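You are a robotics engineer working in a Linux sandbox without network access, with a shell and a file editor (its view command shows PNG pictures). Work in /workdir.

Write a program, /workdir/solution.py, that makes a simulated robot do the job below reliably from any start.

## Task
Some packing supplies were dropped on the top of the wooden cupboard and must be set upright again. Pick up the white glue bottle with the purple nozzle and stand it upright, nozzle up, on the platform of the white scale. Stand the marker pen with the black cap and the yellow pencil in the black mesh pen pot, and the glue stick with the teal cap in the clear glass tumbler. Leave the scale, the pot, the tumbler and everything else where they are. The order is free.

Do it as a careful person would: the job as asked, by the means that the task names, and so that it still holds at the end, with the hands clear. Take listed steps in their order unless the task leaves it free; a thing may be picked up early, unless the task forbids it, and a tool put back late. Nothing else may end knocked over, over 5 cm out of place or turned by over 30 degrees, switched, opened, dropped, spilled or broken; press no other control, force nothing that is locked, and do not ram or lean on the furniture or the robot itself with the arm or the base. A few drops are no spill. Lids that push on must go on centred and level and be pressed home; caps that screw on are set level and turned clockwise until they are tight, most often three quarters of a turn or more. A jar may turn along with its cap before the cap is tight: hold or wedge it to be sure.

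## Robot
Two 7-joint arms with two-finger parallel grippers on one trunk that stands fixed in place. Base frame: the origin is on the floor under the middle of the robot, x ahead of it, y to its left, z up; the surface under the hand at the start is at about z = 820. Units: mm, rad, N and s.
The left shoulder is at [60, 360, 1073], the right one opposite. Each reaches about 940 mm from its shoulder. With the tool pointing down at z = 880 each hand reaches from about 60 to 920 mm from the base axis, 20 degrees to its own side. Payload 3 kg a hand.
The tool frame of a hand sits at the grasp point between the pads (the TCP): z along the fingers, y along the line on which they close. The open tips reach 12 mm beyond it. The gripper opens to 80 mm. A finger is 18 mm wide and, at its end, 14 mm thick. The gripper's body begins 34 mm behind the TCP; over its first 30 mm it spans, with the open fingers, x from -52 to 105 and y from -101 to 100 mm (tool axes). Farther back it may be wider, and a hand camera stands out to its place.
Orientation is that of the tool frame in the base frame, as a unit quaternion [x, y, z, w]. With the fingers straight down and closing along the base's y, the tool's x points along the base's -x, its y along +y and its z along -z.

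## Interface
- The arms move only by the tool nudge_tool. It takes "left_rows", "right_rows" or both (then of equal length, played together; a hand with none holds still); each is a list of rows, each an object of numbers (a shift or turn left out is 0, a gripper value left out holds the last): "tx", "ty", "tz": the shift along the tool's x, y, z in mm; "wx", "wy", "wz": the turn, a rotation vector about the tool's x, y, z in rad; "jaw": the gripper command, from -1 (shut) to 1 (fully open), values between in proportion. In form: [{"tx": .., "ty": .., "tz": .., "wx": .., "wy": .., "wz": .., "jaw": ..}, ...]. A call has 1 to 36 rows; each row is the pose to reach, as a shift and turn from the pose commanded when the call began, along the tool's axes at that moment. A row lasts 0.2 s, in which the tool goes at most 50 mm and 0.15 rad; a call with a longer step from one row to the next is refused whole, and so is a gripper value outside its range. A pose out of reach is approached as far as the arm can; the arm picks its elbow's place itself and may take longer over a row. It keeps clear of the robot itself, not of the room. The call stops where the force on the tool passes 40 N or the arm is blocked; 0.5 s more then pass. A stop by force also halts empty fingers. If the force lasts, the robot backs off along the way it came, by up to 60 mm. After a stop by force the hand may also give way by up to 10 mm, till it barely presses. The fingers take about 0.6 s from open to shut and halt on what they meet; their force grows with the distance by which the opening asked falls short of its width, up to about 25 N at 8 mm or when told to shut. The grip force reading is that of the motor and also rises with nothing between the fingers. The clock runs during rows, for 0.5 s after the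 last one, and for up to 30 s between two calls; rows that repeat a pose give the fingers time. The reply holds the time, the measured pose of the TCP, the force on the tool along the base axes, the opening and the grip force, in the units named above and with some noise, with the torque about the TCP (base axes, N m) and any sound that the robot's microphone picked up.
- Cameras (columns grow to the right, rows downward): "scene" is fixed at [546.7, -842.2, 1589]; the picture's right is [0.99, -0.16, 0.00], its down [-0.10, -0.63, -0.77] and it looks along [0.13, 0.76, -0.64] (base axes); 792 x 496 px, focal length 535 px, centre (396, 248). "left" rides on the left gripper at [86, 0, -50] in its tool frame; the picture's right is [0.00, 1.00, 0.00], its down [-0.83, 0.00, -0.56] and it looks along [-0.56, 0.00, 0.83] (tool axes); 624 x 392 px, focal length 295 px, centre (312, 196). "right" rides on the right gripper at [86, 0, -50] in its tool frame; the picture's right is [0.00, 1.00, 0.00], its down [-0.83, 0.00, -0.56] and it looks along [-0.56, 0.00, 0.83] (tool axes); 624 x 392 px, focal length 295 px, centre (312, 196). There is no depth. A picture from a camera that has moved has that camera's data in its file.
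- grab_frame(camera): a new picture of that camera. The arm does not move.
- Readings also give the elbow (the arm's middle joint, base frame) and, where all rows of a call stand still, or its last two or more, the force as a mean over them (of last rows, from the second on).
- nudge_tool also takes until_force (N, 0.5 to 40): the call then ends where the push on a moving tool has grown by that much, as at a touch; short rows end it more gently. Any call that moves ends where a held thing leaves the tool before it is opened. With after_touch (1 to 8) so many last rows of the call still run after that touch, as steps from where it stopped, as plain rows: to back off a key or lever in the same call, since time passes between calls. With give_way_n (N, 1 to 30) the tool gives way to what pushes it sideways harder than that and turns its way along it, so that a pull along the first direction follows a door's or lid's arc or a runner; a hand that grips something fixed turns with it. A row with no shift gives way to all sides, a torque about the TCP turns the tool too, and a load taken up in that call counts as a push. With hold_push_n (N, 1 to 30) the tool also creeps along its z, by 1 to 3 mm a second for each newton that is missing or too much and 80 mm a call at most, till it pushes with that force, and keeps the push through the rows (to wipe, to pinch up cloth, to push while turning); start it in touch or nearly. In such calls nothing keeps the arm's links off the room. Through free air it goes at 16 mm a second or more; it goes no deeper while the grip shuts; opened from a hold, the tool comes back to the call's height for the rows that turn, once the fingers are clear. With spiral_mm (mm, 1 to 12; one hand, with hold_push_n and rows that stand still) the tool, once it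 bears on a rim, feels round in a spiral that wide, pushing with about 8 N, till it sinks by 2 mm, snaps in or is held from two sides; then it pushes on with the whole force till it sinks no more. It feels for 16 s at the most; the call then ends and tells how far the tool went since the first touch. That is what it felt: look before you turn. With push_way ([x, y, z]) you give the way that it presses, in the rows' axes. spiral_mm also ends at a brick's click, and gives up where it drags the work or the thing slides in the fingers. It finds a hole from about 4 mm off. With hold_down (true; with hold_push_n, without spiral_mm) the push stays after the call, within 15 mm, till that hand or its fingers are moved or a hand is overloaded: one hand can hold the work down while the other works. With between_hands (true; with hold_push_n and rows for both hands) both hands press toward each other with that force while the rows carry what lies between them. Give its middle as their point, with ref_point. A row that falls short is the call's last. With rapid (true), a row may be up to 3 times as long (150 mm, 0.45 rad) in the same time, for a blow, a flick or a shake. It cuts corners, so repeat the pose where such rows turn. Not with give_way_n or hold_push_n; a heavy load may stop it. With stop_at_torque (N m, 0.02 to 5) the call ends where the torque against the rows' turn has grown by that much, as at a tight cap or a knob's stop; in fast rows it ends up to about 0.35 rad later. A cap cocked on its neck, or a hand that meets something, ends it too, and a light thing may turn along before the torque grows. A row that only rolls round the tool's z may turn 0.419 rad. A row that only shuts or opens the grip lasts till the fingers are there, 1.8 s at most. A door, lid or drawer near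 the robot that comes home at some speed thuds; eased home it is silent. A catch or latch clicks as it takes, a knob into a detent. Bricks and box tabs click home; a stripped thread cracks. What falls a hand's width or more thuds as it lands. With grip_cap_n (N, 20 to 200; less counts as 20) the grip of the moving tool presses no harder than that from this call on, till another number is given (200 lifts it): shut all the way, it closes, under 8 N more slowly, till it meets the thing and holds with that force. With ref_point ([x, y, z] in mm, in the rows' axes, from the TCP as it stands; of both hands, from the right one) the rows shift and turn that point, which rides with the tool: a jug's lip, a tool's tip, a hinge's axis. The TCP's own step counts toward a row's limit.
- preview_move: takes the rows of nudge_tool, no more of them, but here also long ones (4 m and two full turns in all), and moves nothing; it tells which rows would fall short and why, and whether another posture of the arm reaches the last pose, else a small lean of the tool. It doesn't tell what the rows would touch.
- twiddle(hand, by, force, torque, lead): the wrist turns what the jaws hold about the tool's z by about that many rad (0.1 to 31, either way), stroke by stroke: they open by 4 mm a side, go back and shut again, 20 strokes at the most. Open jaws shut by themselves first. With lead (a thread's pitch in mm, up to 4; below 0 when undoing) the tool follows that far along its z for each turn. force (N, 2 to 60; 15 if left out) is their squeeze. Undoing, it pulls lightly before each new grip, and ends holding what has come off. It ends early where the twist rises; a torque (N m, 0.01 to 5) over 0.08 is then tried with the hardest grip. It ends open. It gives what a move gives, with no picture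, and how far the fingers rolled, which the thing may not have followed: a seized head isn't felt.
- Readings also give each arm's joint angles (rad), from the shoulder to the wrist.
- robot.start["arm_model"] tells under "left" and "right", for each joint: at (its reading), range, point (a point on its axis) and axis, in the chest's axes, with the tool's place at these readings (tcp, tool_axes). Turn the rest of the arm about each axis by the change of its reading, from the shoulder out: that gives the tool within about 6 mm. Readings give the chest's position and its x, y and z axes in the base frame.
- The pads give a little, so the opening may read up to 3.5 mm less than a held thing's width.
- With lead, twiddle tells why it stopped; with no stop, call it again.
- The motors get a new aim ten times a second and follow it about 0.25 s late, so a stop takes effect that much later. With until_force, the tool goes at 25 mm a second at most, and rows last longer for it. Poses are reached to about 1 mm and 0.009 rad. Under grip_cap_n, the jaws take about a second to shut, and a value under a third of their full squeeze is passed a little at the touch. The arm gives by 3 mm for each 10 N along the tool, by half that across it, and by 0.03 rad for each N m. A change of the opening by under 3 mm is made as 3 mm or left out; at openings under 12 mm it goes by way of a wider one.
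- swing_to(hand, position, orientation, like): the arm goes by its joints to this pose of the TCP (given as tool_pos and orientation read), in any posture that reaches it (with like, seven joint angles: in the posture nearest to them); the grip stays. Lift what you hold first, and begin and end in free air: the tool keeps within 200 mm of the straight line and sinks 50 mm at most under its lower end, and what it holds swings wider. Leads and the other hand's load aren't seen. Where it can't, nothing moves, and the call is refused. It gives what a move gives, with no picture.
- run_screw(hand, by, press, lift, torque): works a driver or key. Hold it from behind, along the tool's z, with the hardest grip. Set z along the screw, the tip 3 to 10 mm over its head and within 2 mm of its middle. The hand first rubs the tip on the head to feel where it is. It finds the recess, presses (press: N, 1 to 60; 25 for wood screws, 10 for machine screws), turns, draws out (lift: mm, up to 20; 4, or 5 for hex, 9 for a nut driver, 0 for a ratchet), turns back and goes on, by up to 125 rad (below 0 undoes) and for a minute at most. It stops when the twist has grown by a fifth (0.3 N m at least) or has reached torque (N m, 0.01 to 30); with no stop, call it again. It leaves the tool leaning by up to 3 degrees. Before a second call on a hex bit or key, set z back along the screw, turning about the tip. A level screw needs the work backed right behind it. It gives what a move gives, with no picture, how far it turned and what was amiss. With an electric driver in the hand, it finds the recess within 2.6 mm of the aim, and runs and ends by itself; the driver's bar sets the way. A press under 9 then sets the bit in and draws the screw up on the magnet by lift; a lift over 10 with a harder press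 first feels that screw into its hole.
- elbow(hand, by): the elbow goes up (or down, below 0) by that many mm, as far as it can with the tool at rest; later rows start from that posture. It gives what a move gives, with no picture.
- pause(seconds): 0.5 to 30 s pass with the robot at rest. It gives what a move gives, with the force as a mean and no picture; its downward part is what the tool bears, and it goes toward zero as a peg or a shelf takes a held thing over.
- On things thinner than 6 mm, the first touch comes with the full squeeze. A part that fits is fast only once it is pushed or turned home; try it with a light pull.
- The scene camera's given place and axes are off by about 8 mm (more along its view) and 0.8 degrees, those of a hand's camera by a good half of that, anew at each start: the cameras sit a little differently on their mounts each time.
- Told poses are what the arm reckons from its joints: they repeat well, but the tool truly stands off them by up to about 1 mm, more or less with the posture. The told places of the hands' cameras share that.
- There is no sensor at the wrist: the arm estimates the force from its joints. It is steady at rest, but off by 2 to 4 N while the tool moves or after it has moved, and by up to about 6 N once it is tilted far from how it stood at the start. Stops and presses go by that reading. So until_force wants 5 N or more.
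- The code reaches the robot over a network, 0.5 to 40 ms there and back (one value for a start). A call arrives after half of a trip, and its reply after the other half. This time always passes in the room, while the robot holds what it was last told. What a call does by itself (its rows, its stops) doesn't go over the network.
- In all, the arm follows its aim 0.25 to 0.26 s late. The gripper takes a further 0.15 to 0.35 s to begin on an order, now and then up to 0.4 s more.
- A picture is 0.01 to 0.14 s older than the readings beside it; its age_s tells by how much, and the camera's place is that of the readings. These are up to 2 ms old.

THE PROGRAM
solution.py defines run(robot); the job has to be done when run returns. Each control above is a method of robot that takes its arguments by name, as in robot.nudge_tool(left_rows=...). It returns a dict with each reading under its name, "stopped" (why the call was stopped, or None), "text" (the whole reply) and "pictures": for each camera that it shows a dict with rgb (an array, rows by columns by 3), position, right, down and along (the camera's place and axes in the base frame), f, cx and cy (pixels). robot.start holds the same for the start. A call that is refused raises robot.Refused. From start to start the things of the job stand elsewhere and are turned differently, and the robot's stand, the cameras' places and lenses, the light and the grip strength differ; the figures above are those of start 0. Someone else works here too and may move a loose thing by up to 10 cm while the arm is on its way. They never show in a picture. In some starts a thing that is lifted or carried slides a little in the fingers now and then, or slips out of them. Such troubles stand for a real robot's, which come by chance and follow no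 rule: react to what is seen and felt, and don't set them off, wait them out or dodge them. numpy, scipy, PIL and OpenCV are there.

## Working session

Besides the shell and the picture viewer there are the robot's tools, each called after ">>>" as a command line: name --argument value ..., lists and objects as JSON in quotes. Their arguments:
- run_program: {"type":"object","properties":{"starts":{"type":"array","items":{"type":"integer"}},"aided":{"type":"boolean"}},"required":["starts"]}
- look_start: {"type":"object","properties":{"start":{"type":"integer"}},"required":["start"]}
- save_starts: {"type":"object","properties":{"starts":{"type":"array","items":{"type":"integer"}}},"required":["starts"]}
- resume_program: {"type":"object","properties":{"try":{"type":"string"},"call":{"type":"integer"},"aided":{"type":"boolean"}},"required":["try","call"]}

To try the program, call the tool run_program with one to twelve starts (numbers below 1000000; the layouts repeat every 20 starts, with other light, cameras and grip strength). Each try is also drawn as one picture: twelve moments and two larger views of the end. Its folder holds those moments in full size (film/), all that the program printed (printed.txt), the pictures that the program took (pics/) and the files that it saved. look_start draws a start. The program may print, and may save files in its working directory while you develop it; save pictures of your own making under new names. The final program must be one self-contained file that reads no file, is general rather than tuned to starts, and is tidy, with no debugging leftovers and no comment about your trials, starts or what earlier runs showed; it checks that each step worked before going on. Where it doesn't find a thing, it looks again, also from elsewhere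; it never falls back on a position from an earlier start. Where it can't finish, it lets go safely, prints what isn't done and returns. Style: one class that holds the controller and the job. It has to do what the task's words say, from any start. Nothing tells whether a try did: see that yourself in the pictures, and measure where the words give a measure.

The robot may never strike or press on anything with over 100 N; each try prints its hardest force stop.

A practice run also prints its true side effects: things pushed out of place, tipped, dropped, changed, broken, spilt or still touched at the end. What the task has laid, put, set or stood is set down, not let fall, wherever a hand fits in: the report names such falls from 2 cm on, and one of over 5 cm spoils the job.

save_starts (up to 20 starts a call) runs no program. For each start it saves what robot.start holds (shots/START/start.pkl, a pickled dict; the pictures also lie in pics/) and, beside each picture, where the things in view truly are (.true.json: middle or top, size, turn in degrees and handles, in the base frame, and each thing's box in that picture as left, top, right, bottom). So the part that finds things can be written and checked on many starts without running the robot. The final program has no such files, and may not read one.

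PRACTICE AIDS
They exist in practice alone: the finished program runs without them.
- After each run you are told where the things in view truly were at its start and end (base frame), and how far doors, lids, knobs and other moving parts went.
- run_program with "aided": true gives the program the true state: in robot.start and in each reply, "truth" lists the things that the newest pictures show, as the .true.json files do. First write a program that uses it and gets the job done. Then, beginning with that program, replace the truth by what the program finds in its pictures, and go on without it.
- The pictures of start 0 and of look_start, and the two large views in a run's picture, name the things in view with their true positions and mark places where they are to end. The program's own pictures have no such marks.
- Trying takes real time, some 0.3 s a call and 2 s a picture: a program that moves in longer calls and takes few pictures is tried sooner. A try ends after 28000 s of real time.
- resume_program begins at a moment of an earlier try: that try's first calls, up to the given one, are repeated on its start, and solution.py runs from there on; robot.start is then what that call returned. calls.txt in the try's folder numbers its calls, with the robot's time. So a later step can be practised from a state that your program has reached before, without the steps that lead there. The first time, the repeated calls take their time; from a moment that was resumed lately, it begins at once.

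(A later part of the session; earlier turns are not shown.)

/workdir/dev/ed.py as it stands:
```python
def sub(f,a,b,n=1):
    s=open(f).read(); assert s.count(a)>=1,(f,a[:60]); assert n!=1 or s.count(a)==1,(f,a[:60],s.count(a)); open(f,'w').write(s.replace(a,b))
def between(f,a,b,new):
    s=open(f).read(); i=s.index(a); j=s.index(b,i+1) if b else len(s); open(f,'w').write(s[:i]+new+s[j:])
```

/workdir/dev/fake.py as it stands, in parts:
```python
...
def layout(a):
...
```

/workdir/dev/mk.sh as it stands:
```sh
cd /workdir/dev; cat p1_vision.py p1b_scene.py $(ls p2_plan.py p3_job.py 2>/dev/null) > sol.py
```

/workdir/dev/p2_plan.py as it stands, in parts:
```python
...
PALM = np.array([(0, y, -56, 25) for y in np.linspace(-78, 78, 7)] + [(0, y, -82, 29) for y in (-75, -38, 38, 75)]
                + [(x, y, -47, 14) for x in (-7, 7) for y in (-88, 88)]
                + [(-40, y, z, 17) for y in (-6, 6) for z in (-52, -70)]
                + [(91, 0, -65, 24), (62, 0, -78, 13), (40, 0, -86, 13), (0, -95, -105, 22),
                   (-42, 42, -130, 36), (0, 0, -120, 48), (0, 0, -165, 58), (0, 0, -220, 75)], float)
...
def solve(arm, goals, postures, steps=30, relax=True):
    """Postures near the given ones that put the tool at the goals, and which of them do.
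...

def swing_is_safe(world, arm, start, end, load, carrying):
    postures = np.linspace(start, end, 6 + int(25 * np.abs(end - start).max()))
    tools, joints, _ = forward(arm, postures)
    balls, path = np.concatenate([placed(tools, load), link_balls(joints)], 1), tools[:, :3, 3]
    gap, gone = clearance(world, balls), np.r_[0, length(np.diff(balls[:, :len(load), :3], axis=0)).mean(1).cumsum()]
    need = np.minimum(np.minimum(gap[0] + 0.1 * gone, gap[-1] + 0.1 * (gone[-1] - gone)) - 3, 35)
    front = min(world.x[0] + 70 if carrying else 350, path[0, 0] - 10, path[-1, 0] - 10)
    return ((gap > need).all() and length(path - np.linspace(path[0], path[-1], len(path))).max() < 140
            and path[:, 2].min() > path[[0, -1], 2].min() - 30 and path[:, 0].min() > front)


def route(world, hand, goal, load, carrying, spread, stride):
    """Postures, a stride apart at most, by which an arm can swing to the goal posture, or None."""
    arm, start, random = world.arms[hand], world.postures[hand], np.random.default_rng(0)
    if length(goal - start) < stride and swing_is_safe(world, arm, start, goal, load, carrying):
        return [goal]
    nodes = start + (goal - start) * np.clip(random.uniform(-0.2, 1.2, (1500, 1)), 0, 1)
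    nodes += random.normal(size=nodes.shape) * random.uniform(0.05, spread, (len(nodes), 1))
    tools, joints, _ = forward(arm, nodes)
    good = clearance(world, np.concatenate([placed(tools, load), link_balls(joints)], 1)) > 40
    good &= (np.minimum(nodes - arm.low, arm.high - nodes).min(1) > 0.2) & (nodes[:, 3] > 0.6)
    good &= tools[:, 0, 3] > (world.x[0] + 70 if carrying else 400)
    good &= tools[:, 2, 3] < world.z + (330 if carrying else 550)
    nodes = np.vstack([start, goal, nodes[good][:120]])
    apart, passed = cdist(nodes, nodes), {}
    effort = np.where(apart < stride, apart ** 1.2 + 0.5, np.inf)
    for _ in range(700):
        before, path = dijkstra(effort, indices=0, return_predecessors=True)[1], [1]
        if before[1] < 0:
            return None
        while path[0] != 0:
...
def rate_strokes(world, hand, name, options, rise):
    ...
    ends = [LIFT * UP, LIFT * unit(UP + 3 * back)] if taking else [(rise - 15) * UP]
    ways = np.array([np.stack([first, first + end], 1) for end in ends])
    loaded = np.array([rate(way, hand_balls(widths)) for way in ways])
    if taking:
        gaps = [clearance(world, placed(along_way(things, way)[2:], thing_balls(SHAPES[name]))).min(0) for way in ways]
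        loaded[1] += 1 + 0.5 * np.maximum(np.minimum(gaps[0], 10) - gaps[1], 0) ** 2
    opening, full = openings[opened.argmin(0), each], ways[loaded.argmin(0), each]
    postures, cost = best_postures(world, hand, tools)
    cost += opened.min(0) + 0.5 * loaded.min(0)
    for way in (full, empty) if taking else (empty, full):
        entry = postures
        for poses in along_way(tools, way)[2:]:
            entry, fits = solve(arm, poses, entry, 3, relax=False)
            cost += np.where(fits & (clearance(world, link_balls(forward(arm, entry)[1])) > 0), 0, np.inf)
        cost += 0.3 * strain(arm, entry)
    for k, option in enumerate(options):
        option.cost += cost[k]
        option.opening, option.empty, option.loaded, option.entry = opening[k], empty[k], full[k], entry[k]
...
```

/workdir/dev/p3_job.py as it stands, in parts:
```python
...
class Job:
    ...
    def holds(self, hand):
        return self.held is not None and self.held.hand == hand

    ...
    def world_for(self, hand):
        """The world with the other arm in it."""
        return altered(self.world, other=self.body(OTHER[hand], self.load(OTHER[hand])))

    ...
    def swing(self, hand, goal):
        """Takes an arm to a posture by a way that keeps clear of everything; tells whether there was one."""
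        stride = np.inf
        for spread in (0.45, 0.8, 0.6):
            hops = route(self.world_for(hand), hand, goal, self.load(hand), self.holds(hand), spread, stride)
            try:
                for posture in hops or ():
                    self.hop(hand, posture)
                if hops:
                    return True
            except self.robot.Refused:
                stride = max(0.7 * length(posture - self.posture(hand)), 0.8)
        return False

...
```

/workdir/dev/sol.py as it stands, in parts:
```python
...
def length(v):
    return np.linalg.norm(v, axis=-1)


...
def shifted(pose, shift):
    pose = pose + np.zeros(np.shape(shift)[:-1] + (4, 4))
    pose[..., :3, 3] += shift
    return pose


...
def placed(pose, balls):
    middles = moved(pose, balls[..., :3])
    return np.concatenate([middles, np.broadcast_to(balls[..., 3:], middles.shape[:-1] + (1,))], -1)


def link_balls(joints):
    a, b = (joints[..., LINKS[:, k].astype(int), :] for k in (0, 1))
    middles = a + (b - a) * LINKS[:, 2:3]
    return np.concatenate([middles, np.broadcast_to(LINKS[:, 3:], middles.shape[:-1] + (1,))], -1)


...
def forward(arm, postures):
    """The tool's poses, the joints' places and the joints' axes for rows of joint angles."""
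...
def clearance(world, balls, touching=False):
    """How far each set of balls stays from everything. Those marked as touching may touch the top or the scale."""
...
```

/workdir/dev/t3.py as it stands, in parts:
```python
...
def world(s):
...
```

```bash
cd /workdir/dev; sed -n 300,560p p1_vision.py; cat p1b_scene.py
```

```text
        for start in (6 * HANDS.index(view.hand), 12 + 6 * i):
            mix[i, :6, start:start + 6] = np.eye(6)
    state, probes = np.zeros(len(spread)), np.diag([0.1] * 3 + [1e-4] * 3 + [0.1])

    def land(errors):
        spots = np.zeros(which.shape + (2,))
        for i, (view, error) in enumerate(zip(views, errors)):
            correct(view, error[:6])
            spots[which == i] = on_level(view, pixels[which == i], z + error[6])[:, :2]
        return spots

    for reach, scales in ((14, (6, 4, 3, 2, 1.5, 1, 1)), (4, (1.5, 1, 0.8, 0.8))):
        which, pixels = match_top(views, z + state[-1], reach)
        for scale in scales:
            spots = land(mix @ state)
            slopes = np.stack([(land(mix @ state + d) - spots) / d.sum() for d in probes], -1) @ mix[which]
            gap = spots[:, 0] - spots[:, 1]
            weight = 1 / (1 + (gap ** 2).sum(1) / scale ** 2)
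            lhs = ((slopes[:, 0] - slopes[:, 1]) * weight[:, None, None]).reshape(-1, len(spread)) * spread
            rhs = lhs.T @ (gap * weight[:, None]).ravel() + state / spread
            state = state - spread * np.linalg.solve(lhs.T @ lhs + np.eye(len(spread)), rhs)
        land(mix @ state)
    return dict(zip(HANDS, state[:12].reshape(2, 6))), z + state[-1]


# ---------------------------------------------------------------- finding things

def level_map(views, images, grid):
    """The mean of one image per view over a level grid; near views count more."""
    total, mass = 0, 1e-3
    for view, image in zip(views, images):
        at = project(view, grid)
        weight = (shown(view, at) * np.minimum(300 / length(grid - view.place), 1) ** 3).astype(np.float32)
        total, mass = total + read(image, at).reshape(weight.shape + (-1,)) * weight[..., None], mass + weight
    return total / (mass[..., None] + 0.02)


def slid(image, cells):
    """The image as read that many cells (rows, columns) farther on."""
    return cv2.warpAffine(image, np.float32([[1, 0, cells[1]], [0, 1, cells[0]]]), image.shape[1::-1],
                          flags=cv2.INTER_LINEAR | cv2.WARP_INVERSE_MAP)


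def peaks(score, count, apart):
    score, found = score.copy(), []
    for _ in range(count):
        r, c = np.unravel_index(score.argmax(), score.shape)
        found.append((r, c))
        score[max(r - apart, 0):r + apart + 1, max(c - apart, 0):c + apart + 1] = -9
    return found


def search(shape, views, z, x, y, leaning, step=3.0):
    """The likeliest poses of a shape that lies, stands or maybe leans on the top, by its colours."""
    colours = [c for c in np.unique(shape.colours) if c != PLAIN]
    images, levels = [np.ascontiguousarray(v.tones[..., colours]) for v in views], {}
    grid = level_grid(z, step, x, y)

    def tone(colour, point):
        height = round((point[2] - z) / 12) * 12 if point[2] - z > 25 else round((point[2] - z) / 4) * 4
        if height not in levels:
            levels[height] = cv2.split(level_map(views, images, grid + height * UP))
        return slid(levels[height][colours.index(colour)], point[:2] / step)

    along = np.linspace(4 - shape.half, shape.half - 4, 12)
    colour = shape.rows[np.searchsorted(shape.rows[:, 0], along) - 1, 3].astype(int)
    aims = [(0, 0)] + [(a, t) for t in (15, 30, 45, 65) for a in range(0, 360, 20) if leaning]
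    aims += [(a, 90) for a in range(0, 360, 5)] + [(0, 180)]
    poses = [resting(shape, frame(np.zeros(3), heading(a, t), heading(a + 90)), z) for a, t in aims]
    best, which = np.full(grid.shape[:2], -9.0), np.zeros(grid.shape[:2], int)
    for k, pose in enumerate(poses):
        score = 1.0
        for c in colours:
            contrast = -sum(tone(c, pose[:3, 3] + s * pose[:3, 2]) for s in along[colour == PLAIN])
            for s in along[colour == c]:
                point, side = pose[:3, 3] + s * pose[:3, 2], (half_width(shape, s) + 7) * pose[:3, 0]
                contrast = contrast + tone(c, point) - 0.4 * (tone(c, point + side) + tone(c, point - side))
            score = score * np.maximum(contrast / (colour == c).sum(), 0.02)
        which[score > best] = k
        best = np.maximum(best, score)
    return [shifted(poses[which[r, c]], grid[r, c] * (1, 1, 0)) for r, c in peaks(best, 5, 4)]


def edge_points(shape, pose, view):
    """Points of a shape's contour and colour borders in a view, their outward ways, the colours in and outside."""
    points, normals = shape.points, shape.normals
    facing = (normals * unit((view.place - pose[:3, 3]) @ pose[:3, :3] - points)).sum(-1)
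    colours = np.broadcast_to(shape.colours[:, None], facing.shape)
    found = []
    for axis in (0, 1):
        after = np.roll(facing, -1, axis)
        cut = facing * after < 0
        cut[-1] &= axis == 1
        share = (facing[cut] / (facing[cut] - after[cut]))[:, None]
        spot, way = (a[cut] + share * (np.roll(a, -1, axis)[cut] - a[cut]) for a in (points, normals))
        found.append((spot, way, colours[cut], np.full(len(spot), PLAIN)))
    for ring in np.flatnonzero(np.diff(shape.colours)) + 1:
        spot = points[ring][facing[ring] > 0.3]
        found.append((spot, np.tile(UP, (len(spot), 1)), np.full(len(spot), shape.colours[ring - 1]),
                      np.full(len(spot), shape.colours[ring])))
    spot, way, inside, outside = (np.concatenate(part) for part in zip(*found))
    return moved(pose, spot), way @ pose[:3, :3].T, inside, outside


def find_edges(shape, pose, view, reach, known):
    """For each edge point in a view: how far off (mm) the picture has that edge, how clearly, and how clearly here."""
    spot, way, inside, outside = edge_points(shape, pose, view)
    if len(spot) < 4:
        return None
    at, sight = project(view, spot), unit(spot - view.place)
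    keep = shown(view, at[None])[0] & (length(np.cross(way, sight)) > 0.3)
    if keep.sum() < 4:
        return None
    spot, way, inside, outside, at, sight = (a[keep] for a in (spot, way, inside, outside, at, sight))
    way = unit(way - sight * (way * sight).sum(1, keepdims=True))
    across = project(view, spot + way) - at
    zoom = np.minimum(length(across), 1.3)
    wide = max(int(reach * np.median(zoom)), 2)
    steps = np.arange(-wide - 3, wide + 4)
    line = at[:, None] + steps[:, None] * (across / zoom[:, None])[:, None]
    tones, there, each = read(view.tones, line), shown(view, line), np.arange(len(spot))
    step = (tones[:, :-6] + tones[:, 1:-5] + tones[:, 2:-4] - tones[:, 4:-2] - tones[:, 5:-1] - tones[:, 6:]) / 3
    plain = np.tanh(length(step[..., LIGHT:] / (0.5, 0.35, 0.35)))
    classed = (step[each, :, inside] - step[each, :, outside]) / np.where(outside == PLAIN, 1, 2)[:, None]
    if known:
        neutral, beside = (inside <= BLACK)[:, None], (outside <= BLACK)[:, None]
        in_shade = np.where(neutral & beside, np.tanh(step[..., LIGHT] * (outside - inside)[:, None] / 0.6),
                            0.8 * step[..., GREY] * (1.0 * neutral - beside))
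        classed = np.where(neutral | beside, np.maximum(classed, in_shade), classed)
    clarity = (0.6 * classed + 0.4 * plain) * there[:, :-6] * there[:, 6:]
    k = (clarity * (1 - 0.3 * (steps[3:-3] / wide) ** 2))[:, 1:-1].argmax(1) + 1
    off = k - wide + np.clip(summit(clarity[each, k - 1], clarity[each, k], clarity[each, k + 1]), -0.5, 0.5)
    blending = tones[each, :, inside][:, [wide + 1, wide + 5]].min(1) * (inside <= BLACK) * (outside == PLAIN)
    here = np.maximum(clarity[:, wide - 1:wide + 2].max(1), 0.5 * blending)
    return spot, way, off / zoom, np.maximum(clarity[each, k], 0), zoom, here, inside


def pencil_ends(pose, views):
    """How well a pencil's ends suit this pose (1 at best): neither is yellow, and the eraser is pink."""
    ends = pose[:3, 3] + np.outer((-88, -84, -80, 67, 73, 79, 83), pose[:3, 2])[None]
    seen = np.array([shown(view, project(view, ends))[0] for view in views])
    tones = np.array([read(view.tones, project(view, ends))[0] for view in views])
    yellow = (tones[..., YELLOW] * seen).sum(0) / (seen.sum(0) + 1e-6)
    pink = ramp(tones[..., RED] + tones[..., BLUE], 0.05, 0.25) * seen
    return 0.92 + 0.08 * pink[:, -2:].max() - yellow.mean()


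def fit(shape, pose, views, freedom, known=False, reaches=(9, 7, 5, 4, 3, 3)):
    """Fits a shape's edges to the views. Each row of freedom is a likely error: a shift and a turn about its middle.

    Gives the pose and how well it fits (0 to 1). Of a thing known to be about there, less is asked."""
    state, pose = np.zeros(len(freedom)), pose.copy()
    for reach in reaches:
        edges = [e for e in (find_edges(shape, pose, view, reach, known) for view in views) if e]
        if not edges:
            return pose, 0.0
        spot, way, off, clarity, zoom, here, colour = (np.concatenate(part) for part in zip(*edges))
        source = np.repeat(np.arange(len(edges)), [len(e[0]) for e in edges])
        slope = np.hstack([way, np.cross(spot - pose[:3, 3], way)]) @ freedom.T
        change = np.zeros(len(freedom))
        for scale in (reach, reach / 2, reach / 3):
            weight = (clarity * zoom / (1 + ((off - slope @ change) / scale) ** 2)) ** 2
            weight /= np.maximum(np.bincount(source, weight) / VIEW_WEIGHT, 1)[source]
            lhs = slope.T @ (slope * weight[:, None]) + np.eye(len(freedom))
            change = np.linalg.solve(lhs, slope.T @ (off * weight) - state)
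        state, twist = state + change, change @ freedom
        pose[:3, 3] += twist[:3]
        pose[:3, :3] = turn(twist[3:]) @ pose[:3, :3]
    each = [np.average(here[colour == c], weights=zoom[colour == c]) if (colour == c).sum() > 3 else 0.6 if known else 0.35
            for c in np.unique(shape.colours) if c != PLAIN]
    quality = float(np.sqrt(max(min(each), 0) * max(each))) * min(len(spot) / 30, 1)
    return pose, quality * pencil_ends(pose, views) if shape is SHAPES["pencil"] else quality


def loose(shift=10.0, angle=0.2):
    return np.diag([shift] * 3 + [angle] * 3)


def shows_depth(views, point):
    """Whether the views see a point from different sides."""
    sights = [unit(point - view.place) for view in views if (np.abs(project(view, point) - view.mid) < view.mid + 20).all()]
    return len(sights) > 1 and length(np.ptp(sights, axis=0)) > 0.2


def settle(shape, pose, views, z, known=False):
    """Fits a shape that lies or stands flat at height z. Other poses count if they are known or seen in depth."""
    deep = shows_depth(views, pose[:3, 3])
    pose, quality = fit(shape, pose, views, loose() if deep else loose(2, 0.02), known)
    tilt, low = tilt_of(pose[:3, 2]), lowest(shape, pose) - z
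    if min(tilt, abs(tilt - 90), 180 - tilt) < 13 and abs(low) < 15:
        lying = 45 < tilt < 135
        axis = pose[:3, 2] * ((1, 1, 0) if lying else UP)
        across = pose[:3, 0] + 1e-6 if not lying else UP if abs(pose[2, 0]) > 0.7 else np.cross(UP, axis)
        flat, freedom = frame(pose[:3, 3], axis, across), loose(2, 0.1) if known and not deep else loose()
        again = fit(shape, resting(shape, flat, z), views, freedom[[0, 1, 5]], known, (8, 5, 4, 3, 3))
        if again[1] > quality - 0.12:
            return again
    return pose, quality * (1 if known else 0.9 if deep and low > -25 else 0.5)


def fit_held(shape, pose, tool, views):
    """Fits a thing that may have slid or swung between the pads. A swing shows well only from the side."""
    (x, y, z), axis, arm = tool[:3, :3].T, pose[:3, 2], pose[:3, 3] - tool[:3, 3]
    spine = np.outer(np.linspace(-1, 1, 11), shape.half * UP)
    aside = max(share_shown(view, moved(pose, spine)) * abs(unit(pose[:3, 3] - view.place) @ y) for view in views) > 0.25
    shifts = (4 * axis, (4 if aside else 1.5) * np.cross(y, axis), y)
    turns = (0.02 * x, (0.15 if aside else 0.02) * y, 0.02 * z, 0.1 * axis)
    freedom = np.array([np.r_[way, 0, 0, 0] for way in shifts] + [np.r_[np.cross(way, arm), way] for way in turns])
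    fits = [fit(shape, pose, views, loose(0.5, 0.005), True, (3, 3))]
    for angle in (0, 12, -12, 25, -25, 40, -40) if aside or not shape.round else (0,):
        swung = tool @ frame(np.zeros(3), heading(0, angle), (1, 0, 0)) @ np.linalg.inv(tool) @ pose
        for slide in (0, -9, 9, -18, 18):
            there, quality = fit(shape, shifted(swung, slide * swung[:3, 2]), views, freedom, True)
            fits.append((there, quality - 0.1 * ramp(length(moved(there - pose, spine)).max(), 2, 15)))
        if max(quality for _, quality in fits) > 0.7:
            break
    return max(fits, key=lambda fitted: fitted[1])


def rim_scores(views, cup, z, x, y, step=1.25):
    """Over a grid of middles: how much of the thin dark ring of a cup's rim shows there."""
    grid = level_grid(z + cup.height - 0.7, step, (x[0] - 50, x[1] + 50), (y[0] - 50, y[1] + 50))
    ways = heading(np.arange(0, 180, 22.5))[:, :2]
    total, mass = np.zeros((len(ways),) + grid.shape[:2], np.float32), np.zeros(grid.shape[:2], np.float32)
    for view in views:
        at = project(view, grid)
        weight = cv2.erode(shown(view, at).astype(np.uint8), np.ones((9, 9), np.uint8))
        weight = (weight * np.minimum(300 / length(grid - view.place), 1) ** 3).astype(np.float32)
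        light = read(view.log[..., 1], at, cv2.INTER_CUBIC)
        for ridge, way in zip(total, ways * (2 + cup.wall) / step):
            ridge += weight * np.clip((np.minimum(slid(light, way), slid(light, -way)) - light) / 0.2, 0, 1)
        mass += weight
    total, score = total / (mass + 0.02), 0
    for k, way in enumerate(heading(np.arange(0, 360, 7.5))[:, :2] / step):
        ridge = total[round(k / 3) % len(ways)]
        score = score + slid(ridge, way * cup.radius) - slid(ridge, way * (cup.radius + 8))
    return grid, score / 48


def find_cup(name, views, z, x, y, poses):
    """The pose of the pen pot (a rim over a dark floor) or of the tumbler (a rim over none), and how well it fits."""
    grid, score = rim_scores(views, CUPS[name], z, x, y)
    dark = level_map(views, [v.tones[..., BLACK].copy() for v in views], grid * (1, 1, 0) + (z + 3) * UP)
    dark = ramp(cv2.blur(dark[..., 0], (37, 37)), 0.25, 0.55)
    merit = score * (0.2 + dark if name == "pen pot" else 1.2 - dark)
    for cup in CUPS.keys() & poses.keys():
        far = length(grid[..., :2] - poses[cup][:2, 3])
        merit *= np.where(far < 8, 1.6, 1) if cup == name else far > 60
    r, c = peaks(merit, 1, 1)[0]
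    return frame(np.r_[grid[r, c, :2], z], UP, (1, 0, 0)), score[r, c]


def find_scale(views, z, x, y, step=2.5):
    """The pose of the scale, its x axis pointing from the display to the pan, and how well it fits."""
    grid = level_grid(z + SCALE.height, step, (x[0] - 150, x[1] + 150), (y[0] - 150, y[1] + 150))
    white = level_map(views, [v.tones[..., WHITE] - v.tones[..., WOOD] for v in views], grid)[..., 0]
    cells = np.moveaxis(np.mgrid[-60:61, -60:61], 0, -1) * step

    def match(angle):
        inset = (SCALE.half - np.abs(cells @ turn(np.radians(angle) * UP)[:2, :2])).min(-1)
        kernel = np.clip(inset / step, -1, 1) * ramp(inset, -14, -10) * np.where(inset > 12, 0.15, 1)
        score = cv2.filter2D(white, -1, kernel / np.abs(kernel).sum(), borderType=cv2.BORDER_CONSTANT)
        return score.max(), angle, peaks(score, 1, 1)[0]

    rough = max(match(angle) for angle in range(0, 180, 6))[1]
    score, angle, (r, c) = max(match(rough + change) for change in range(-3, 4))
    pose = frame(np.r_[grid[r, c, :2], z], UP, heading(angle))
    strips = np.stack(combinations([-85, -80, -75, -70, 70, 75, 80, 85], np.arange(-60, 61, 4), [SCALE.height]), -1)
    light = level_map(views, [v.tones[..., LIGHT].copy() for v in views], moved(pose, strips).reshape(8, -1, 3))
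    printed = np.abs(np.diff(light, axis=1)).reshape(2, -1).sum(1)
    return frame(pose[:3, 3], UP, pose[:3, 0] * np.sign(printed[0] - printed[1] + 1e-9)), score


def floor_under(world, pose):
    """The height of what a thing in this pose would rest on."""
    for name, base in world.poses.items():
        off = (pose[:3, 3] - base[:3, 3]) @ base[:3, :2]
        if name in CUPS and length(off) < CUPS[name].radius and pose[2, 3] < world.z + CUPS[name].height:
            return world.z + CUPS[name].floor
        if name == "scale" and (np.abs(off) < SCALE.half).all():
            return world.z + SCALE.height
    return world.z


def on_pan(world, scale, spins):
    """Poses of the bottle standing in the middle of the scale's pan."""
    poses = frame(scale[:3, 3] + SCALE.pan_shift * scale[:3, 0], UP, heading(spins))
    return resting(SHAPES["glue bottle"], poses, world.z + SCALE.height)


def home_poses(world, name):
    """Poses in which a thing may have come to rest at its home."""
    shape, home, ways = SHAPES[name], world.poses[HOMES[name]], np.arange(0, 360, 30)
    if HOMES[name] == "scale":
        return list(on_pan(world, home, ways[:6]))
    if HOMES[name] == "tumbler":
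        return [resting(shape, home, world.z + CUPS["tumbler"].floor)]
    foot, axes = home[:3, 3] - (35 - half_width(shape, -shape.half)) * heading(ways), heading(ways, 30)
    return list(resting(shape, frame(foot + shape.half * axes, axes, UP), world.z + CUPS["pen pot"].floor))


def guess_poses(world, name, views, x, y):
    """Poses from which to fit a thing within these ranges."""
    shape, wide, middle = SHAPES[name], SHAPES[name].half + 10, np.array([np.mean(x), np.mean(y), world.z])
    guesses = search(shape, views, world.z, (x[0] - wide, x[1] + wide), (y[0] - wide, y[1] + wide), shows_depth(views, middle))
    if name == "pencil":
        guesses += [shifted(guess, -13 * guess[:3, 2]) @ np.diag([1, -1, -1, 1]) for guess in guesses[:3]]
    if not shape.round:
        guesses += [guess @ frame(np.zeros(3), UP, heading(roll)) for guess in guesses[:2] for roll in (45, 90, 135)]
    home = world.poses.get(HOMES[name])
    return guesses + (home_poses(world, name) if home is not None and length(home[:3, 3] - middle) < 130 else [])


def in_a_wall(world, shape, pose):
    """Whether a shape in this pose would pass through the wall of a cup."""
    spine = moved(pose, np.outer(np.linspace(-0.9, 0.9, 40), shape.half * UP))
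    return any(((np.abs(length((spine - world.poses[cup][:3, 3])[:, :2]) - CUPS[cup].radius) < 2)
                & (spine[:, 2] < world.z + 50)).any() for cup in CUPS.keys() & world.poses.keys()) and tilt_of(pose[:3, 2]) > 60


def find(world, name, views, x, y):
    """The likeliest pose of a thing within these ranges, and how well it fits. What is known of it is given credit."""
    known = world.poses.get(name)
    if name == "scale":
        pose, quality = find_scale(views, world.z, x, y)
        about_face = known is not None and pose[:3, 0] @ known[:3, 0] < -0.8
        return pose @ np.diag([-1, -1, 1, 1]) if about_face else pose, quality
    if name in CUPS:
        return find_cup(name, views, world.z, x, y, world.poses)

    def best(guesses, expected):
        fits = [settle(SHAPES[name], guess, views, floor_under(world, guess), expected) for guess in guesses]
        return max(((pose, quality - 0.3 * in_a_wall(world, SHAPES[name], pose)) for pose, quality in fits), key=lambda fitted: fitted[1])

    found = best(guess_poses(world, name, views, x, y), False)
    if known is not None:
        pose, quality = best([known] + (home_poses(world, name) if is_home(world, name) else []), True)
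        if quality > found[1] - 0.05:
            return pose, quality + 0.12
    return found


def solid(name, pose):
    """Points whose hull covers a thing."""
    if name in SHAPES:
        return moved(pose, SHAPES[name].points[:, ::2].reshape(-1, 3))
    if name in CUPS:
        ring = heading(np.arange(0, 360, 15)) * (CUPS[name].radius + 2)
        return moved(pose, np.vstack([ring, ring + (CUPS[name].height + 4) * UP]))
    return moved(pose, np.stack(combinations((-1, 1), (-1, 1), (0, 1)), -1) * np.r_[SCALE.half, SCALE.height])


def is_home(world, name, pose=None):
    """Whether a thing stands where it belongs, as it was last found or in the given pose."""
    pose, home = world.poses.get(name) if pose is None else pose, world.poses.get(HOMES[name])
    if pose is None or home is None:
        return False
    tilt, low = tilt_of(pose[:3, 2]), lowest(SHAPES[name], pose) - world.z
    if HOMES[name] in CUPS:
        foot = pose[:3, 3] - np.sign(pose[2, 2]) * SHAPES[name].half * pose[:3, 2]
        return length((foot - home[:3, 3])[:2]) < CUPS[HOMES[name]].radius + 6 and min(tilt, 180 - tilt) < 50 and low < 35
    off = (pose[:3, 3] - home[:3, 3]) @ home[:3, :2] - (SCALE.pan_shift, 0)
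    return tilt < 10 and np.abs(off).max() < SCALE.pan_half - 33 and abs(low - SCALE.height) < 12


# ---------------------------------------------------------------- the cupboard and its clutter

def find_top(views, z, step=2.0):
    """The ranges of x and y that the cupboard's top covers."""
    grid = level_grid(z, step)
    wood, light = np.moveaxis(level_map(views, [v.tones[..., [WOOD, LIGHT]].copy() for v in views], grid), -1, 0)
    xs, ys = grid[:, 0, 0], grid[0, :, 1]
    middle = np.abs(ys) < 400
    back = xs[np.flatnonzero(np.percentile(wood[:, middle], 75, axis=1) > 0.5)[-1]]
    edge = np.abs(np.median(light[3:, middle] - light[:-3, middle], axis=1))
    front = xs[2 + np.argmax(edge * (xs[3:] > back - 550) * (xs[3:] < back - 350))]
    across = ys[np.percentile(wood[(xs > back - 200) & (xs < back)], 75, axis=0) > 0.5]
    return (front, back), (across[0], across[-1])


def agreement(views, z):
    """Over a level grid: how well the views agree on the pattern there (1 at best)."""
    grid, total, power, count = level_grid(z, 3.0), 0, 0, 0
    for view in views:
        at = project(view, grid)
        there = read(view.clear * (1 - view.known), at, cv2.INTER_NEAREST)
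        there &= length(grid[..., :2] - view.place[:2]) < 1.5 * (view.place[2] - z)
        tones, there = read(view.tones[..., LIGHT:], at), there[..., None].astype(np.float32)
        fine, broad = (cv2.GaussianBlur(tones * there, (0, 0), blur)
                       / (cv2.GaussianBlur(there, (0, 0), blur)[..., None] + 1e-3) for blur in (0.7, 2))
        pattern = (fine - broad) * there
        total, power, count = total + pattern, power + pattern ** 2, count + there
    shared, whole = (cv2.GaussianBlur(a.sum(-1), (0, 0), 7) for a in (total ** 2 - power, power * (count - 1)))
    return shared / (whole + 1e-6)


def nearby_median(value, sure):
    filled = np.where(sure > 0.5, value, nearby_mean(value, sure))
    low, span = filled.min(), np.ptp(filled) / 255 + 1e-6
    return cv2.medianBlur(((filled - low) / span).astype(np.uint8), 71) * span + low


def backdrop(view, world, flat):
    """For each pixel of a view: 1 where it shows the bare top or wall, -1 where it shows a strange thing, else 0."""
    spot = on_level(view, np.moveaxis(np.indices(view.clear.shape)[::-1], 0, -1), world.z)
    x, y = spot[..., 0], spot[..., 1]
    inset = np.minimum(world.x[1] - x, np.minimum(y - world.y[0], world.y[1] - y))
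    on_top, on_wall = (x > world.x[0]) & (inset > 8), (x > world.x[0]) & (inset < -8)
    light, red, blue = cv2.split(cv2.GaussianBlur(view.tones[..., LIGHT:], (0, 0), 1.0))
    sure = view.clear * on_top * ramp(view.tones[..., WOOD], 0.7, 1).astype(np.float32)
    odd = (red - blue < 0.78 * nearby_median(red - blue, sure)) | (blue < -0.55)
    detail = np.abs(light - cv2.GaussianBlur(light, (0, 0), 2))
    odd |= (light > nearby_median(light, sure) + 0.2) | (detail > 0.045)
    odd &= read(flat, (spot[..., 1::-1] - (ROOM_Y[0], ROOM_X[0])) / 3, cv2.INTER_NEAREST) == 0
    rough = (detail > 0.02) & (inset < -25)
    sure = (view.clear * on_wall * ~rough * (np.hypot(red + 0.065, blue) < 0.1)).astype(np.float32)
    rough |= np.hypot(red - nearby_mean(red, sure, 3), blue - nearby_mean(blue, sure, 3)) > 0.06
    thing = cv2.medianBlur(((on_top & odd | on_wall & rough) * view.clear).astype(np.uint8), 3)
    strange = cv2.morphologyEx(thing * (1 - view.known), cv2.MORPH_CLOSE, np.ones((13, 13), np.uint8))
    holes, _ = ndimage.label(strange == 0)
    strange |= np.bincount(holes.ravel())[holes] < 3000
    return (view.clear * (x > world.x[0]) * (1.0 - 2 * strange - thing * view.known * (1 - strange))).astype(np.float32)


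def carve(views, world):
    """The cells over the top that may hold a strange thing: views show one along them, and next to none shows none."""
    level, *higher = (agreement(views, world.z + height) for height in (0.5, 12, 28))
    flat = (level > np.maximum(np.max(higher, 0) + 0.15, 0.4)).astype(np.uint8)
    cells = level_grid(world.z, CELL)[:, :, None] + (np.arange(62)[:, None] + 0.5) * CELL * UP
    free, taken = np.zeros((2,) + cells.shape[:3], np.uint8)
    for view in views:
        at = project(view, cells.reshape(len(cells), -1, 3))
        said = read(backdrop(view, world, flat), at, cv2.INTER_NEAREST).reshape(free.shape)
        free += said > 0
        taken += said < 0
    held = (taken >= 2) & (free * 4 <= taken) & (cells[..., 0] < world.x[1] + 10)
    labels, _ = ndimage.label(ndimage.binary_opening(held, np.ones((2, 2, 2))))
    rooted = np.zeros(labels.max() + 1, bool)
    rooted[labels[:, :, :4]] = True
    rooted[labels[cells[..., 0] > world.x[1]]] = True
    held = (rooted | (np.bincount(labels.ravel()) > 600))[labels] & (labels > 0)
    for k in range(1, held.shape[2]):
        held[..., k] |= held[..., k - 1] & (free[..., k] == 0)
    return held


def distances(held):
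    """How far each cell lies outside these cells; below 0 deep inside them."""
    outside, inside = (ndimage.distance_transform_edt(cells, CELL) for cells in (~held, held))
    return (outside - np.maximum(inside - CELL, 0)).astype(np.float32)
```

```bash
cd /workdir/dev; cat > t13.py <<'EOF'
import sys,pickle,numpy as np,fake as F,sol as M
a=sys.argv[1]
g=M.route; recs=[]
def rt(*args):
    r=g(*args)
    if r is None:
        recs.append(pickle.loads(pickle.dumps(args)))
        if len(recs)>=3:
            pickle.dump(recs,open(f'route_{a}.pkl','wb')); print('saved'); raise SystemExit
    return r
M.route=rt
J=F.Job(F.layout(a),int(a[1:]),.3); J.verbose=True; J.run()
EOF
(timeout 300 python t13.py R1 > o1.txt 2>&1 &) ; timeout 300 python t13.py R10 > o2.txt 2>&1; sleep 20; tail -8 o1.txt o2.txt | cut -c1-200
```

```text
tail: option used in invalid context -- 8
```

```bash
cd /workdir/dev; tail -n 8 o1.txt | cut -c1-200; tail -n 8 o2.txt | cut -c1-200; cat > t14.py <<'EOF'
import sys,pickle,numpy as np,sol as M
np.set_printoptions(precision=2,suppress=True,linewidth=200)
for a in sys.argv[1:]:
    W,hand,goal,load,carrying,spread,stride=pickle.load(open(f'route_{a}.pkl','rb'))[0]
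    arm=W.arms[hand]; q=np.array([W.postures[hand],goal]); T,J,_=M.forward(arm,q)
    B=np.concatenate([M.placed(T,load),M.link_balls(J)],1)
    print(a,hand,carrying,W.x,W.caution,'\n',q,'\n',T[:,:3,3],T[:,:3,2],M.clearance(W,B))
    for k in (0,1):
        g=M.clearance(W,B[k][:,None]); print(np.argsort(g)[:3],B[k][np.argsort(g)[:3]])
EOF
python t14.py R1 R10
```

```text
0 glue stick l s22 phi15 w24/50 g0.0 [t15 camv c1.4] @[689. 443. 869.] -> l s22 phi15 w24/50 g0.0 [t15 camv c16.7] @[668.  80. 869.]
16 glue stick r s33 phi0 w24/50 g1.0 [t0 cam^ c2.1] @[668.  81. 869.] -> r s33 phi0 w24/33 g1.0 [t0 cam^ c13.8] @[ 794. -306.  881.]
35 glue bottle r s-20 phi105 w66/80 g0.2 [t15 cam^ c4.9] @[ 720. -359.  842.] -> r s-20 phi105 w66/80 g0.2 [t15 cam^ c15.2] @[668.  80. 842.]
52 glue bottle l s-10 phi77 w66/80 g0.8 [t13 camv c2.6] @[668.  80. 842.] -> l s-10 phi77 w66/80 g0.8 [t77 cam^ c7.3] @[717. 250. 926.]
69 marker l s56 phi57 w17/43 g0.6 [t33 cam^ c4.6] @[630. 600. 830.] -> l s56 phi57 w17/43 g0.6 [t49 camv c10.8] @[ 678. -194.  892.]
saved
7 glue stick l s40 phi77 w24/38 g3.0 [t77 cam^ c16.9] @[843. 657. 868.] -> l s40 phi77 w24/50 g3.0 [t77 cam^ c40.6] @[688.   0. 868.]
26 glue stick r s40 phi45 w24/50 g3.0 [t45 cam^ c3.8] @[687.   0. 868.] -> r s40 phi45 w24/33 g3.0 [t45 cam^ c17.0] @[ 939. -327.  880.]
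48 glue bottle r s54 phi57 w28/54 g4.0 [t33 cam^ c30.0] @[ 717. -306.  841.] -> r s54 phi3 w28/54 g4.0 [t3 camv c39.0] @[ 688. -160.  907.]
63 glue bottle l s0 phi45 w66/80 g1.2 [t45 cam^ c2.9] @[ 688. -160.  907.] -> l s0 phi45 w66/80 g1.2 [t45 cam^ c5.7] @[713. 302. 925.]
84 marker l s-56 phi120 w17/43 g0.6 [t30 cam^ c3.9] @[651. 707. 828.] -> l s-56 phi120 w17/43 g0.6 [t30 cam^ c19.7] @[ 688. -160.  828.]
saved
R1 left True (np.float64(538.0), np.float64(994.0)) 4.0 
 [[-0.55  0.51 -0.19  1.66  0.65  1.3   0.89]
 [ 0.41  0.74  0.35  1.24  0.66  0.77 -1.35]] 
 [[ 595.73  699.78  961.41]
 [ 677.65 -193.42 1071.97]] [[ 0.18 -0.51 -0.84]
 [ 0.   -0.75 -0.66]] [40.14 43.51]
[44 35 29] [[ 666.71  784.97 1049.47   22.  ]
 [ 672.39  747.29 1004.64   14.  ]
 [ 651.93  766.57 1030.18   29.  ]]
[49 50 51] [[ 677.65 -185.32  956.48    8.  ]
 [ 677.65 -185.77  959.69    8.6 ]
 [ 677.65 -187.33  970.83    8.6 ]]
R10 left False (np.float64(538.0), np.float64(994.0)) 4.0 
 [[-0.2   0.84  0.06  0.97  0.57  1.84  0.91]
 [-0.69  0.74 -0.17  1.36  0.62  1.32  0.97]] 
 [[ 738.86  345.61 1028.93]
 [ 599.92  806.01  931.53]] [[-0.35 -0.61 -0.71]
 [ 0.23 -0.45 -0.87]] [52.72 58.16]
[ 2 13  5] [[ 696.81  354.78 1027.16    1.  ]
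 [ 767.83  313.78 1027.16    1.  ]
 [ 695.86  365.13 1027.16    7.  ]]
[44 29 22] [[ 660.54  896.05 1022.46   22.  ]
 [ 647.98  876.69 1002.54   29.  ]
 [ 656.58  866.49  980.03   25.  ]]
```

```bash
cd /workdir/dev; cat > e1.py <<'EOF'
from ed import sub,between
sub('p2_plan.py','''    nodes += random.normal(size=nodes.shape) * random.uniform(0.05, spread, (len(nodes), 1))
''','''    nodes += random.normal(size=nodes.shape) * random.uniform(0.05, spread, (len(nodes), 1))
    ends = np.tile([start, goal], (100, 1))
    asides = shifted(forward(arm, ends)[0], random.normal(size=(len(ends), 3)) * 220 * spread)
    nodes[:2 * len(ends):2] = solve(arm, asides, ends, 4, relax=False)[0]
''')
sub('p2_plan.py','''    good &= tools[:, 0, 3] > (world.x[0] + 70 if carrying else 400)
''','''    good &= tools[:, 0, 3] > front_limit(world, carrying, forward(arm, ends[:2])[0])
''')
sub('p2_plan.py','''    front = min(world.x[0] + 70 if carrying else 350, path[0, 0] - 10, path[-1, 0] - 10)
''','''    front = front_limit(world, carrying, tools[[0, -1]]) - 15
''')
sub('p2_plan.py','''def swing_is_safe(''','''def front_limit(world, carrying, ends):
    """The least x for the tool between these two poses: what is carried stays over the top."""
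    return min(world.x[0] + 80 if carrying else 380, ends[:, 0, 3].min())


def swing_is_safe(''')
EOF
python e1.py; sh mk.sh; cat > t14.py <<'EOF'
import sys,pickle,time,numpy as np,sol as M
np.set_printoptions(precision=2,suppress=True,linewidth=200)
for a in sys.argv[1:]:
  for W,hand,goal,load,carrying,spread,stride in pickle.load(open(f'route_{a}.pkl','rb')):
    t=time.time(); r=M.route(W,hand,goal,load,carrying,spread,stride)
    print(a,spread,r and M.forward(W.arms[hand],np.array(r))[0][:,:3,3].round().tolist(),time.time()-t)
EOF
python t14.py R1 R10
```

```text
R1 0.45 None 5.341310024261475
R1 0.8 None 2.3812167644500732
R1 0.6 None 4.058321475982666
R10 0.45 None 2.955085515975952
R10 0.8 [[573.0, 335.0, 1355.0], [433.0, 827.0, 1205.0], [600.0, 806.0, 932.0]] 2.409437656402588
R10 0.6 None 2.651796340942383
```

```bash
cd /workdir/dev; cat > t15.py <<'EOF'
import sys,pickle,time,numpy as np,sol as M,collections
from sol import *
np.set_printoptions(precision=1,suppress=True,linewidth=200)
log=[]
def safe(world, arm, start, end, load, carrying):
    postures = np.linspace(start, end, 6 + int(25 * np.abs(end - start).max()))
    tools, joints, _ = forward(arm, postures)
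    balls, path = np.concatenate([placed(tools, load), link_balls(joints)], 1), tools[:, :3, 3]
    gap, gone = clearance(world, balls), np.r_[0, length(np.diff(balls[:, :len(load), :3], axis=0)).mean(1).cumsum()]
    need = np.minimum(np.minimum(gap[0] + 0.1 * gone, gap[-1] + 0.1 * (gone[-1] - gone)) - 3, 35)
    front = front_limit(world, carrying, tools[[0, -1]]) - 15
    r=((gap > need).all() , length(path - np.linspace(path[0], path[-1], len(path))).max() < 140
            , path[:, 2].min() > path[[0, -1], 2].min() - 30 , path[:, 0].min() > front)
    k=(gap-need).argmin(); g=clearance(world,balls[k][:,None])
    log.append((tuple(map(int,r)),path[0],path[-1],g.argmin(),balls[k][g.argmin()],g.min()))
    return all(r)
M.swing_is_safe=safe
for a in sys.argv[1:]:
    W,hand,goal,load,carrying,spread,stride=pickle.load(open(f'route_{a}.pkl','rb'))[0]
    log.clear(); r=M.route(W,hand,goal,load,carrying,spread,stride)
    print(a,len(log),collections.Counter(l[0] for l in log))
    for l in log[::len(log)//14]: print(*l)
    print(W.other.round()[[0,44,-3,-1]])
    I=np.argwhere(W.clutter<=0); P=I*7+[440,-920,W.z]; P=P[(P[:,2]>W.z+150)&(P[:,1]>400)]; print(P.min(0),P.max(0))
EOF
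python t15.py R1 R10
```

```text
R1 703 Counter({(0, 1, 1, 1): 358, (0, 0, 1, 1): 336, (1, 1, 1, 1): 5, (0, 0, 0, 1): 4})
(0, 0, 1, 1) [595.7 699.8 961.4] [ 677.7 -193.4 1072. ] 48 [ 712.   602.5 1160.4   75. ] -70.97747993469238
(0, 0, 1, 1) [595.7 699.8 961.4] [ 711.8 -165.6 1110.2] 48 [ 715.5  600.9 1171.4   75. ] -69.6142168045044
(0, 1, 1, 1) [601.1 689.7 905.9] [ 835.1  322.2 1026. ] 48 [ 709.4  592.5 1142.2   75. ] -68.36667823791504
(0, 1, 1, 1) [601.1 689.7 905.9] [ 849.9  276.9 1039.9] 48 [ 719.2  628.2 1134.3   75. ] -78.19415724277496
(0, 1, 1, 1) [601.1 689.7 905.9] [ 852.1   44.4 1057.9] 48 [ 723.3  595.  1109.4   75. ] -75.73646831512451
(0, 1, 1, 1) [597.4 723.6 982.6] [ 902.5  279.2 1120.5] 47 [ 722.5  598.3 1156.    58. ] -61.617585867643356
(0, 1, 1, 1) [601.1 689.7 905.9] [ 595.8  -99.9 1056.9] 48 [ 718.5  586.2 1127.6   75. ] -77.47903084754944
(0, 1, 1, 1) [601.1 689.7 905.9] [ 866.7   11.  1134.7] 48 [ 731.1  603.3 1160.9   75. ] -77.51626884937286
(0, 1, 1, 1) [ 606.7  756.1 1145.1] [ 853.5  320.3 1124.6] 45 [ 737.7  620.8 1221.6   36. ] -39.831847846508026
(0, 1, 1, 1) [ 604.4  944.1 1145.3] [ 720.1  361.9 1071.3] 48 [ 709.7  618.9 1275.9   75. ] -55.47252357443352
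(0, 0, 1, 1) [ 604.4  944.1 1145.3] [ 695.7 -210.8 1150.7] 47 [ 768.1  626.1 1252.    58. ] -61.10357940196991
(0, 0, 1, 1) [597.4 723.6 982.6] [ 661.4 -184.5 1150.7] 48 [ 696.3  610.9 1193.7   75. ] -53.44374656677246
(0, 0, 1, 1) [ 606.7  756.1 1145.1] [ 779.  -100.2 1108.9] 45 [ 727.3  625.4 1221.8   36. ] -37.8551709651947
(0, 0, 1, 1) [ 604.4  944.1 1145.3] [ 811.3    5.  1020.2] 48 [ 761.   630.4 1194.    75. ] -78.79338918626308
(0, 0, 1, 1) [610.8 891.6 958.4] [ 601.   -44.3 1064.6] 30 [ 733.6  629.9 1018.6   29. ] -32.689631938934326
[[ 445. -493. 1160.    1.]
 [ 547. -403. 1275.   22.]
 [ 203. -407. 1386.   85.]
 [ 394. -451. 1377.   95.]]
[720.  494.  974.9] [1000.  1033.  1247.9]
R10 749 Counter({(0, 1, 1, 1): 701, (1, 1, 1, 1): 48})
(0, 1, 1, 1) [ 738.9  345.6 1028.9] [599.9 806.  931.5] 48 [ 754.2  665.  1156.7   75. ] -77.89729809761047
(0, 1, 1, 1) [ 738.9  345.6 1028.9] [520.7 925.4 916.9] 48 [ 749.   711.2 1153.2   75. ] -78.81881175935268
(0, 1, 1, 1) [ 724.   371.7 1017.5] [532.1 829.6 922.8] 48 [ 748.5  652.6 1150.8   75. ] -77.42488586902618
(0, 1, 1, 1) [ 693.2  352.9 1082.6] [566.  849.4 937.7] 48 [ 718.   679.6 1195.7   75. ] -74.01004409790039
(1, 1, 1, 1) [ 738.9  345.6 1028.9] [ 652.1  299.6 1148.8] 2 [ 696.8  354.8 1027.2    1. ] 52.71876007862899
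(0, 1, 1, 1) [ 674.5  333.4 1115.8] [ 584.3  779.4 1051.3] 48 [ 693.5  665.3 1255.7   75. ] -52.02159350013322
(0, 1, 1, 1) [ 700.3  372.9 1137.3] [542.9 851.8 999.1] 48 [ 725.   686.2 1255.7   75. ] -76.74537552502599
(0, 1, 1, 1) [ 693.2  352.9 1082.6] [ 496.9  898.7 1040.5] 48 [ 725.5  659.9 1233.6   75. ] -76.8700659275055
(0, 1, 1, 1) [ 738.9  345.6 1028.9] [ 505.   746.1 1022.7] 48 [ 724.4  652.3 1200.1   75. ] -69.3213701248169
(0, 1, 1, 1) [ 808.9  358.7 1039.4] [530.2 904.4 976.6] 48 [ 741.4  703.8 1184.3   75. ] -78.6751361489296
(0, 1, 1, 1) [ 788.4  371.4 1107.9] [520.7 925.4 916.9] 48 [ 743.8  710.2 1221.6   75. ] -75.41194868087769
(0, 1, 1, 1) [ 645.5  339.6 1212.2] [576.5 861.2 971.6] 48 [ 691.3  711.1 1277.    75. ] -39.448275690101006
(0, 1, 1, 1) [ 738.9  345.6 1028.9] [ 578.8  841.6 1297.1] 29 [ 771.3  680.6 1246.    29. ] -32.18584758043289
(0, 1, 1, 1) [ 724.   371.7 1017.5] [586.5 712.  933.3] 48 [ 720.8  656.8 1149.9   75. ] -79.0
(0, 1, 1, 1) [ 788.4  371.4 1107.9] [ 457.4  927.  1055.1] 48 [ 725.2  687.8 1271.    75. ] -61.682115769878074
[[ 454. -484. 1160.    1.]
 [ 547. -403. 1275.   22.]
 [ 203. -407. 1387.   85.]
 [ 394. -451. 1377.   95.]]
[720.  543.  973.7] [1000.  1033.  1246.7]
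```

```bash
cd /workdir/dev; cat > e1.py <<'EOF'
from ed import sub,between
sub('p2_plan.py','''    ends = np.tile([start, goal], (100, 1))
    asides = shifted(forward(arm, ends)[0], random.normal(size=(len(ends), 3)) * 220 * spread)
    nodes[:2 * len(ends):2] = solve(arm, asides, ends, 4, relax=False)[0]
''','''    ends = np.tile([start, goal], (100, 1))
    retreats = shifted(forward(arm, ends)[0], spread * random.normal((-150, 0, 100), 200, (len(ends), 3)))
    nodes[:3 * len(ends):3] = solve(arm, retreats, ends, 4, relax=False)[0]
''')
sub('p2_plan.py','''380, ends''','''340, ends''')
sub('p2_plan.py','''    cost += opened.min(0) + 0.5 * loaded.min(0)
''','''    inward = np.linspace(0.2, 0.8, 4)[:, None, None] * tools[:, :3, 3] * (0, -1, 0) + full[:, 1]
    walled = clearance(world, placed(shifted(tools, inward), PALM[-3:])).min(0) < -15
    cost += opened.min(0) + 0.5 * loaded.min(0) + 8 * walled
''')
sub('p3_job.py','''        for spread in (0.45, 0.8, 0.6):
            hops = route(self.world_for(hand), hand, goal, self.load(hand), self.holds(hand), spread, stride)
''','''        for spread, careful in ((0.45, True), (0.8, True), (0.6, False), (0.9, False)):
            hops = route(self.world_for(hand), hand, goal, self.load(hand), careful and self.holds(hand), spread, stride)
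''')
EOF
python e1.py; sh mk.sh; cat > t14.py <<'EOF'
import sys,pickle,time,numpy as np,sol as M
np.set_printoptions(precision=2,suppress=True,linewidth=200)
for a in sys.argv[1:]:
  W,hand,goal,load,carrying,spread,stride = pickle.load(open(f'route_{a}.pkl','rb'))[0]
  for spread, careful in ((0.45, True), (0.8, True), (0.6, False), (0.9, False)):
    t=time.time(); r=M.route(W,hand,goal,load,carrying and careful,spread,stride)
    print(a,spread,r and M.forward(W.arms[hand],np.array(r))[0][:,:3,3].round().tolist(),time.time()-t)
EOF
python t14.py R1 R10
```

```text
R1 0.45 None 3.3519177436828613
R1 0.8 None 1.7251219749450684
R1 0.6 [[462.0, 735.0, 1024.0], [662.0, 555.0, 1254.0], [678.0, -193.0, 1072.0]] 3.4116525650024414
R1 0.9 [[434.0, 747.0, 1031.0], [588.0, 348.0, 1268.0], [678.0, -193.0, 1072.0]] 4.301907300949097
R10 0.45 None 3.0796072483062744
R10 0.8 [[597.0, 323.0, 1246.0], [470.0, 764.0, 1185.0], [600.0, 806.0, 932.0]] 1.377917766571045
R10 0.6 [[602.0, 379.0, 1220.0], [396.0, 820.0, 1178.0], [600.0, 806.0, 932.0]] 1.8930959701538086
R10 0.9 [[595.0, 323.0, 1270.0], [454.0, 759.0, 1216.0], [600.0, 806.0, 932.0]] 1.693793535232544
```

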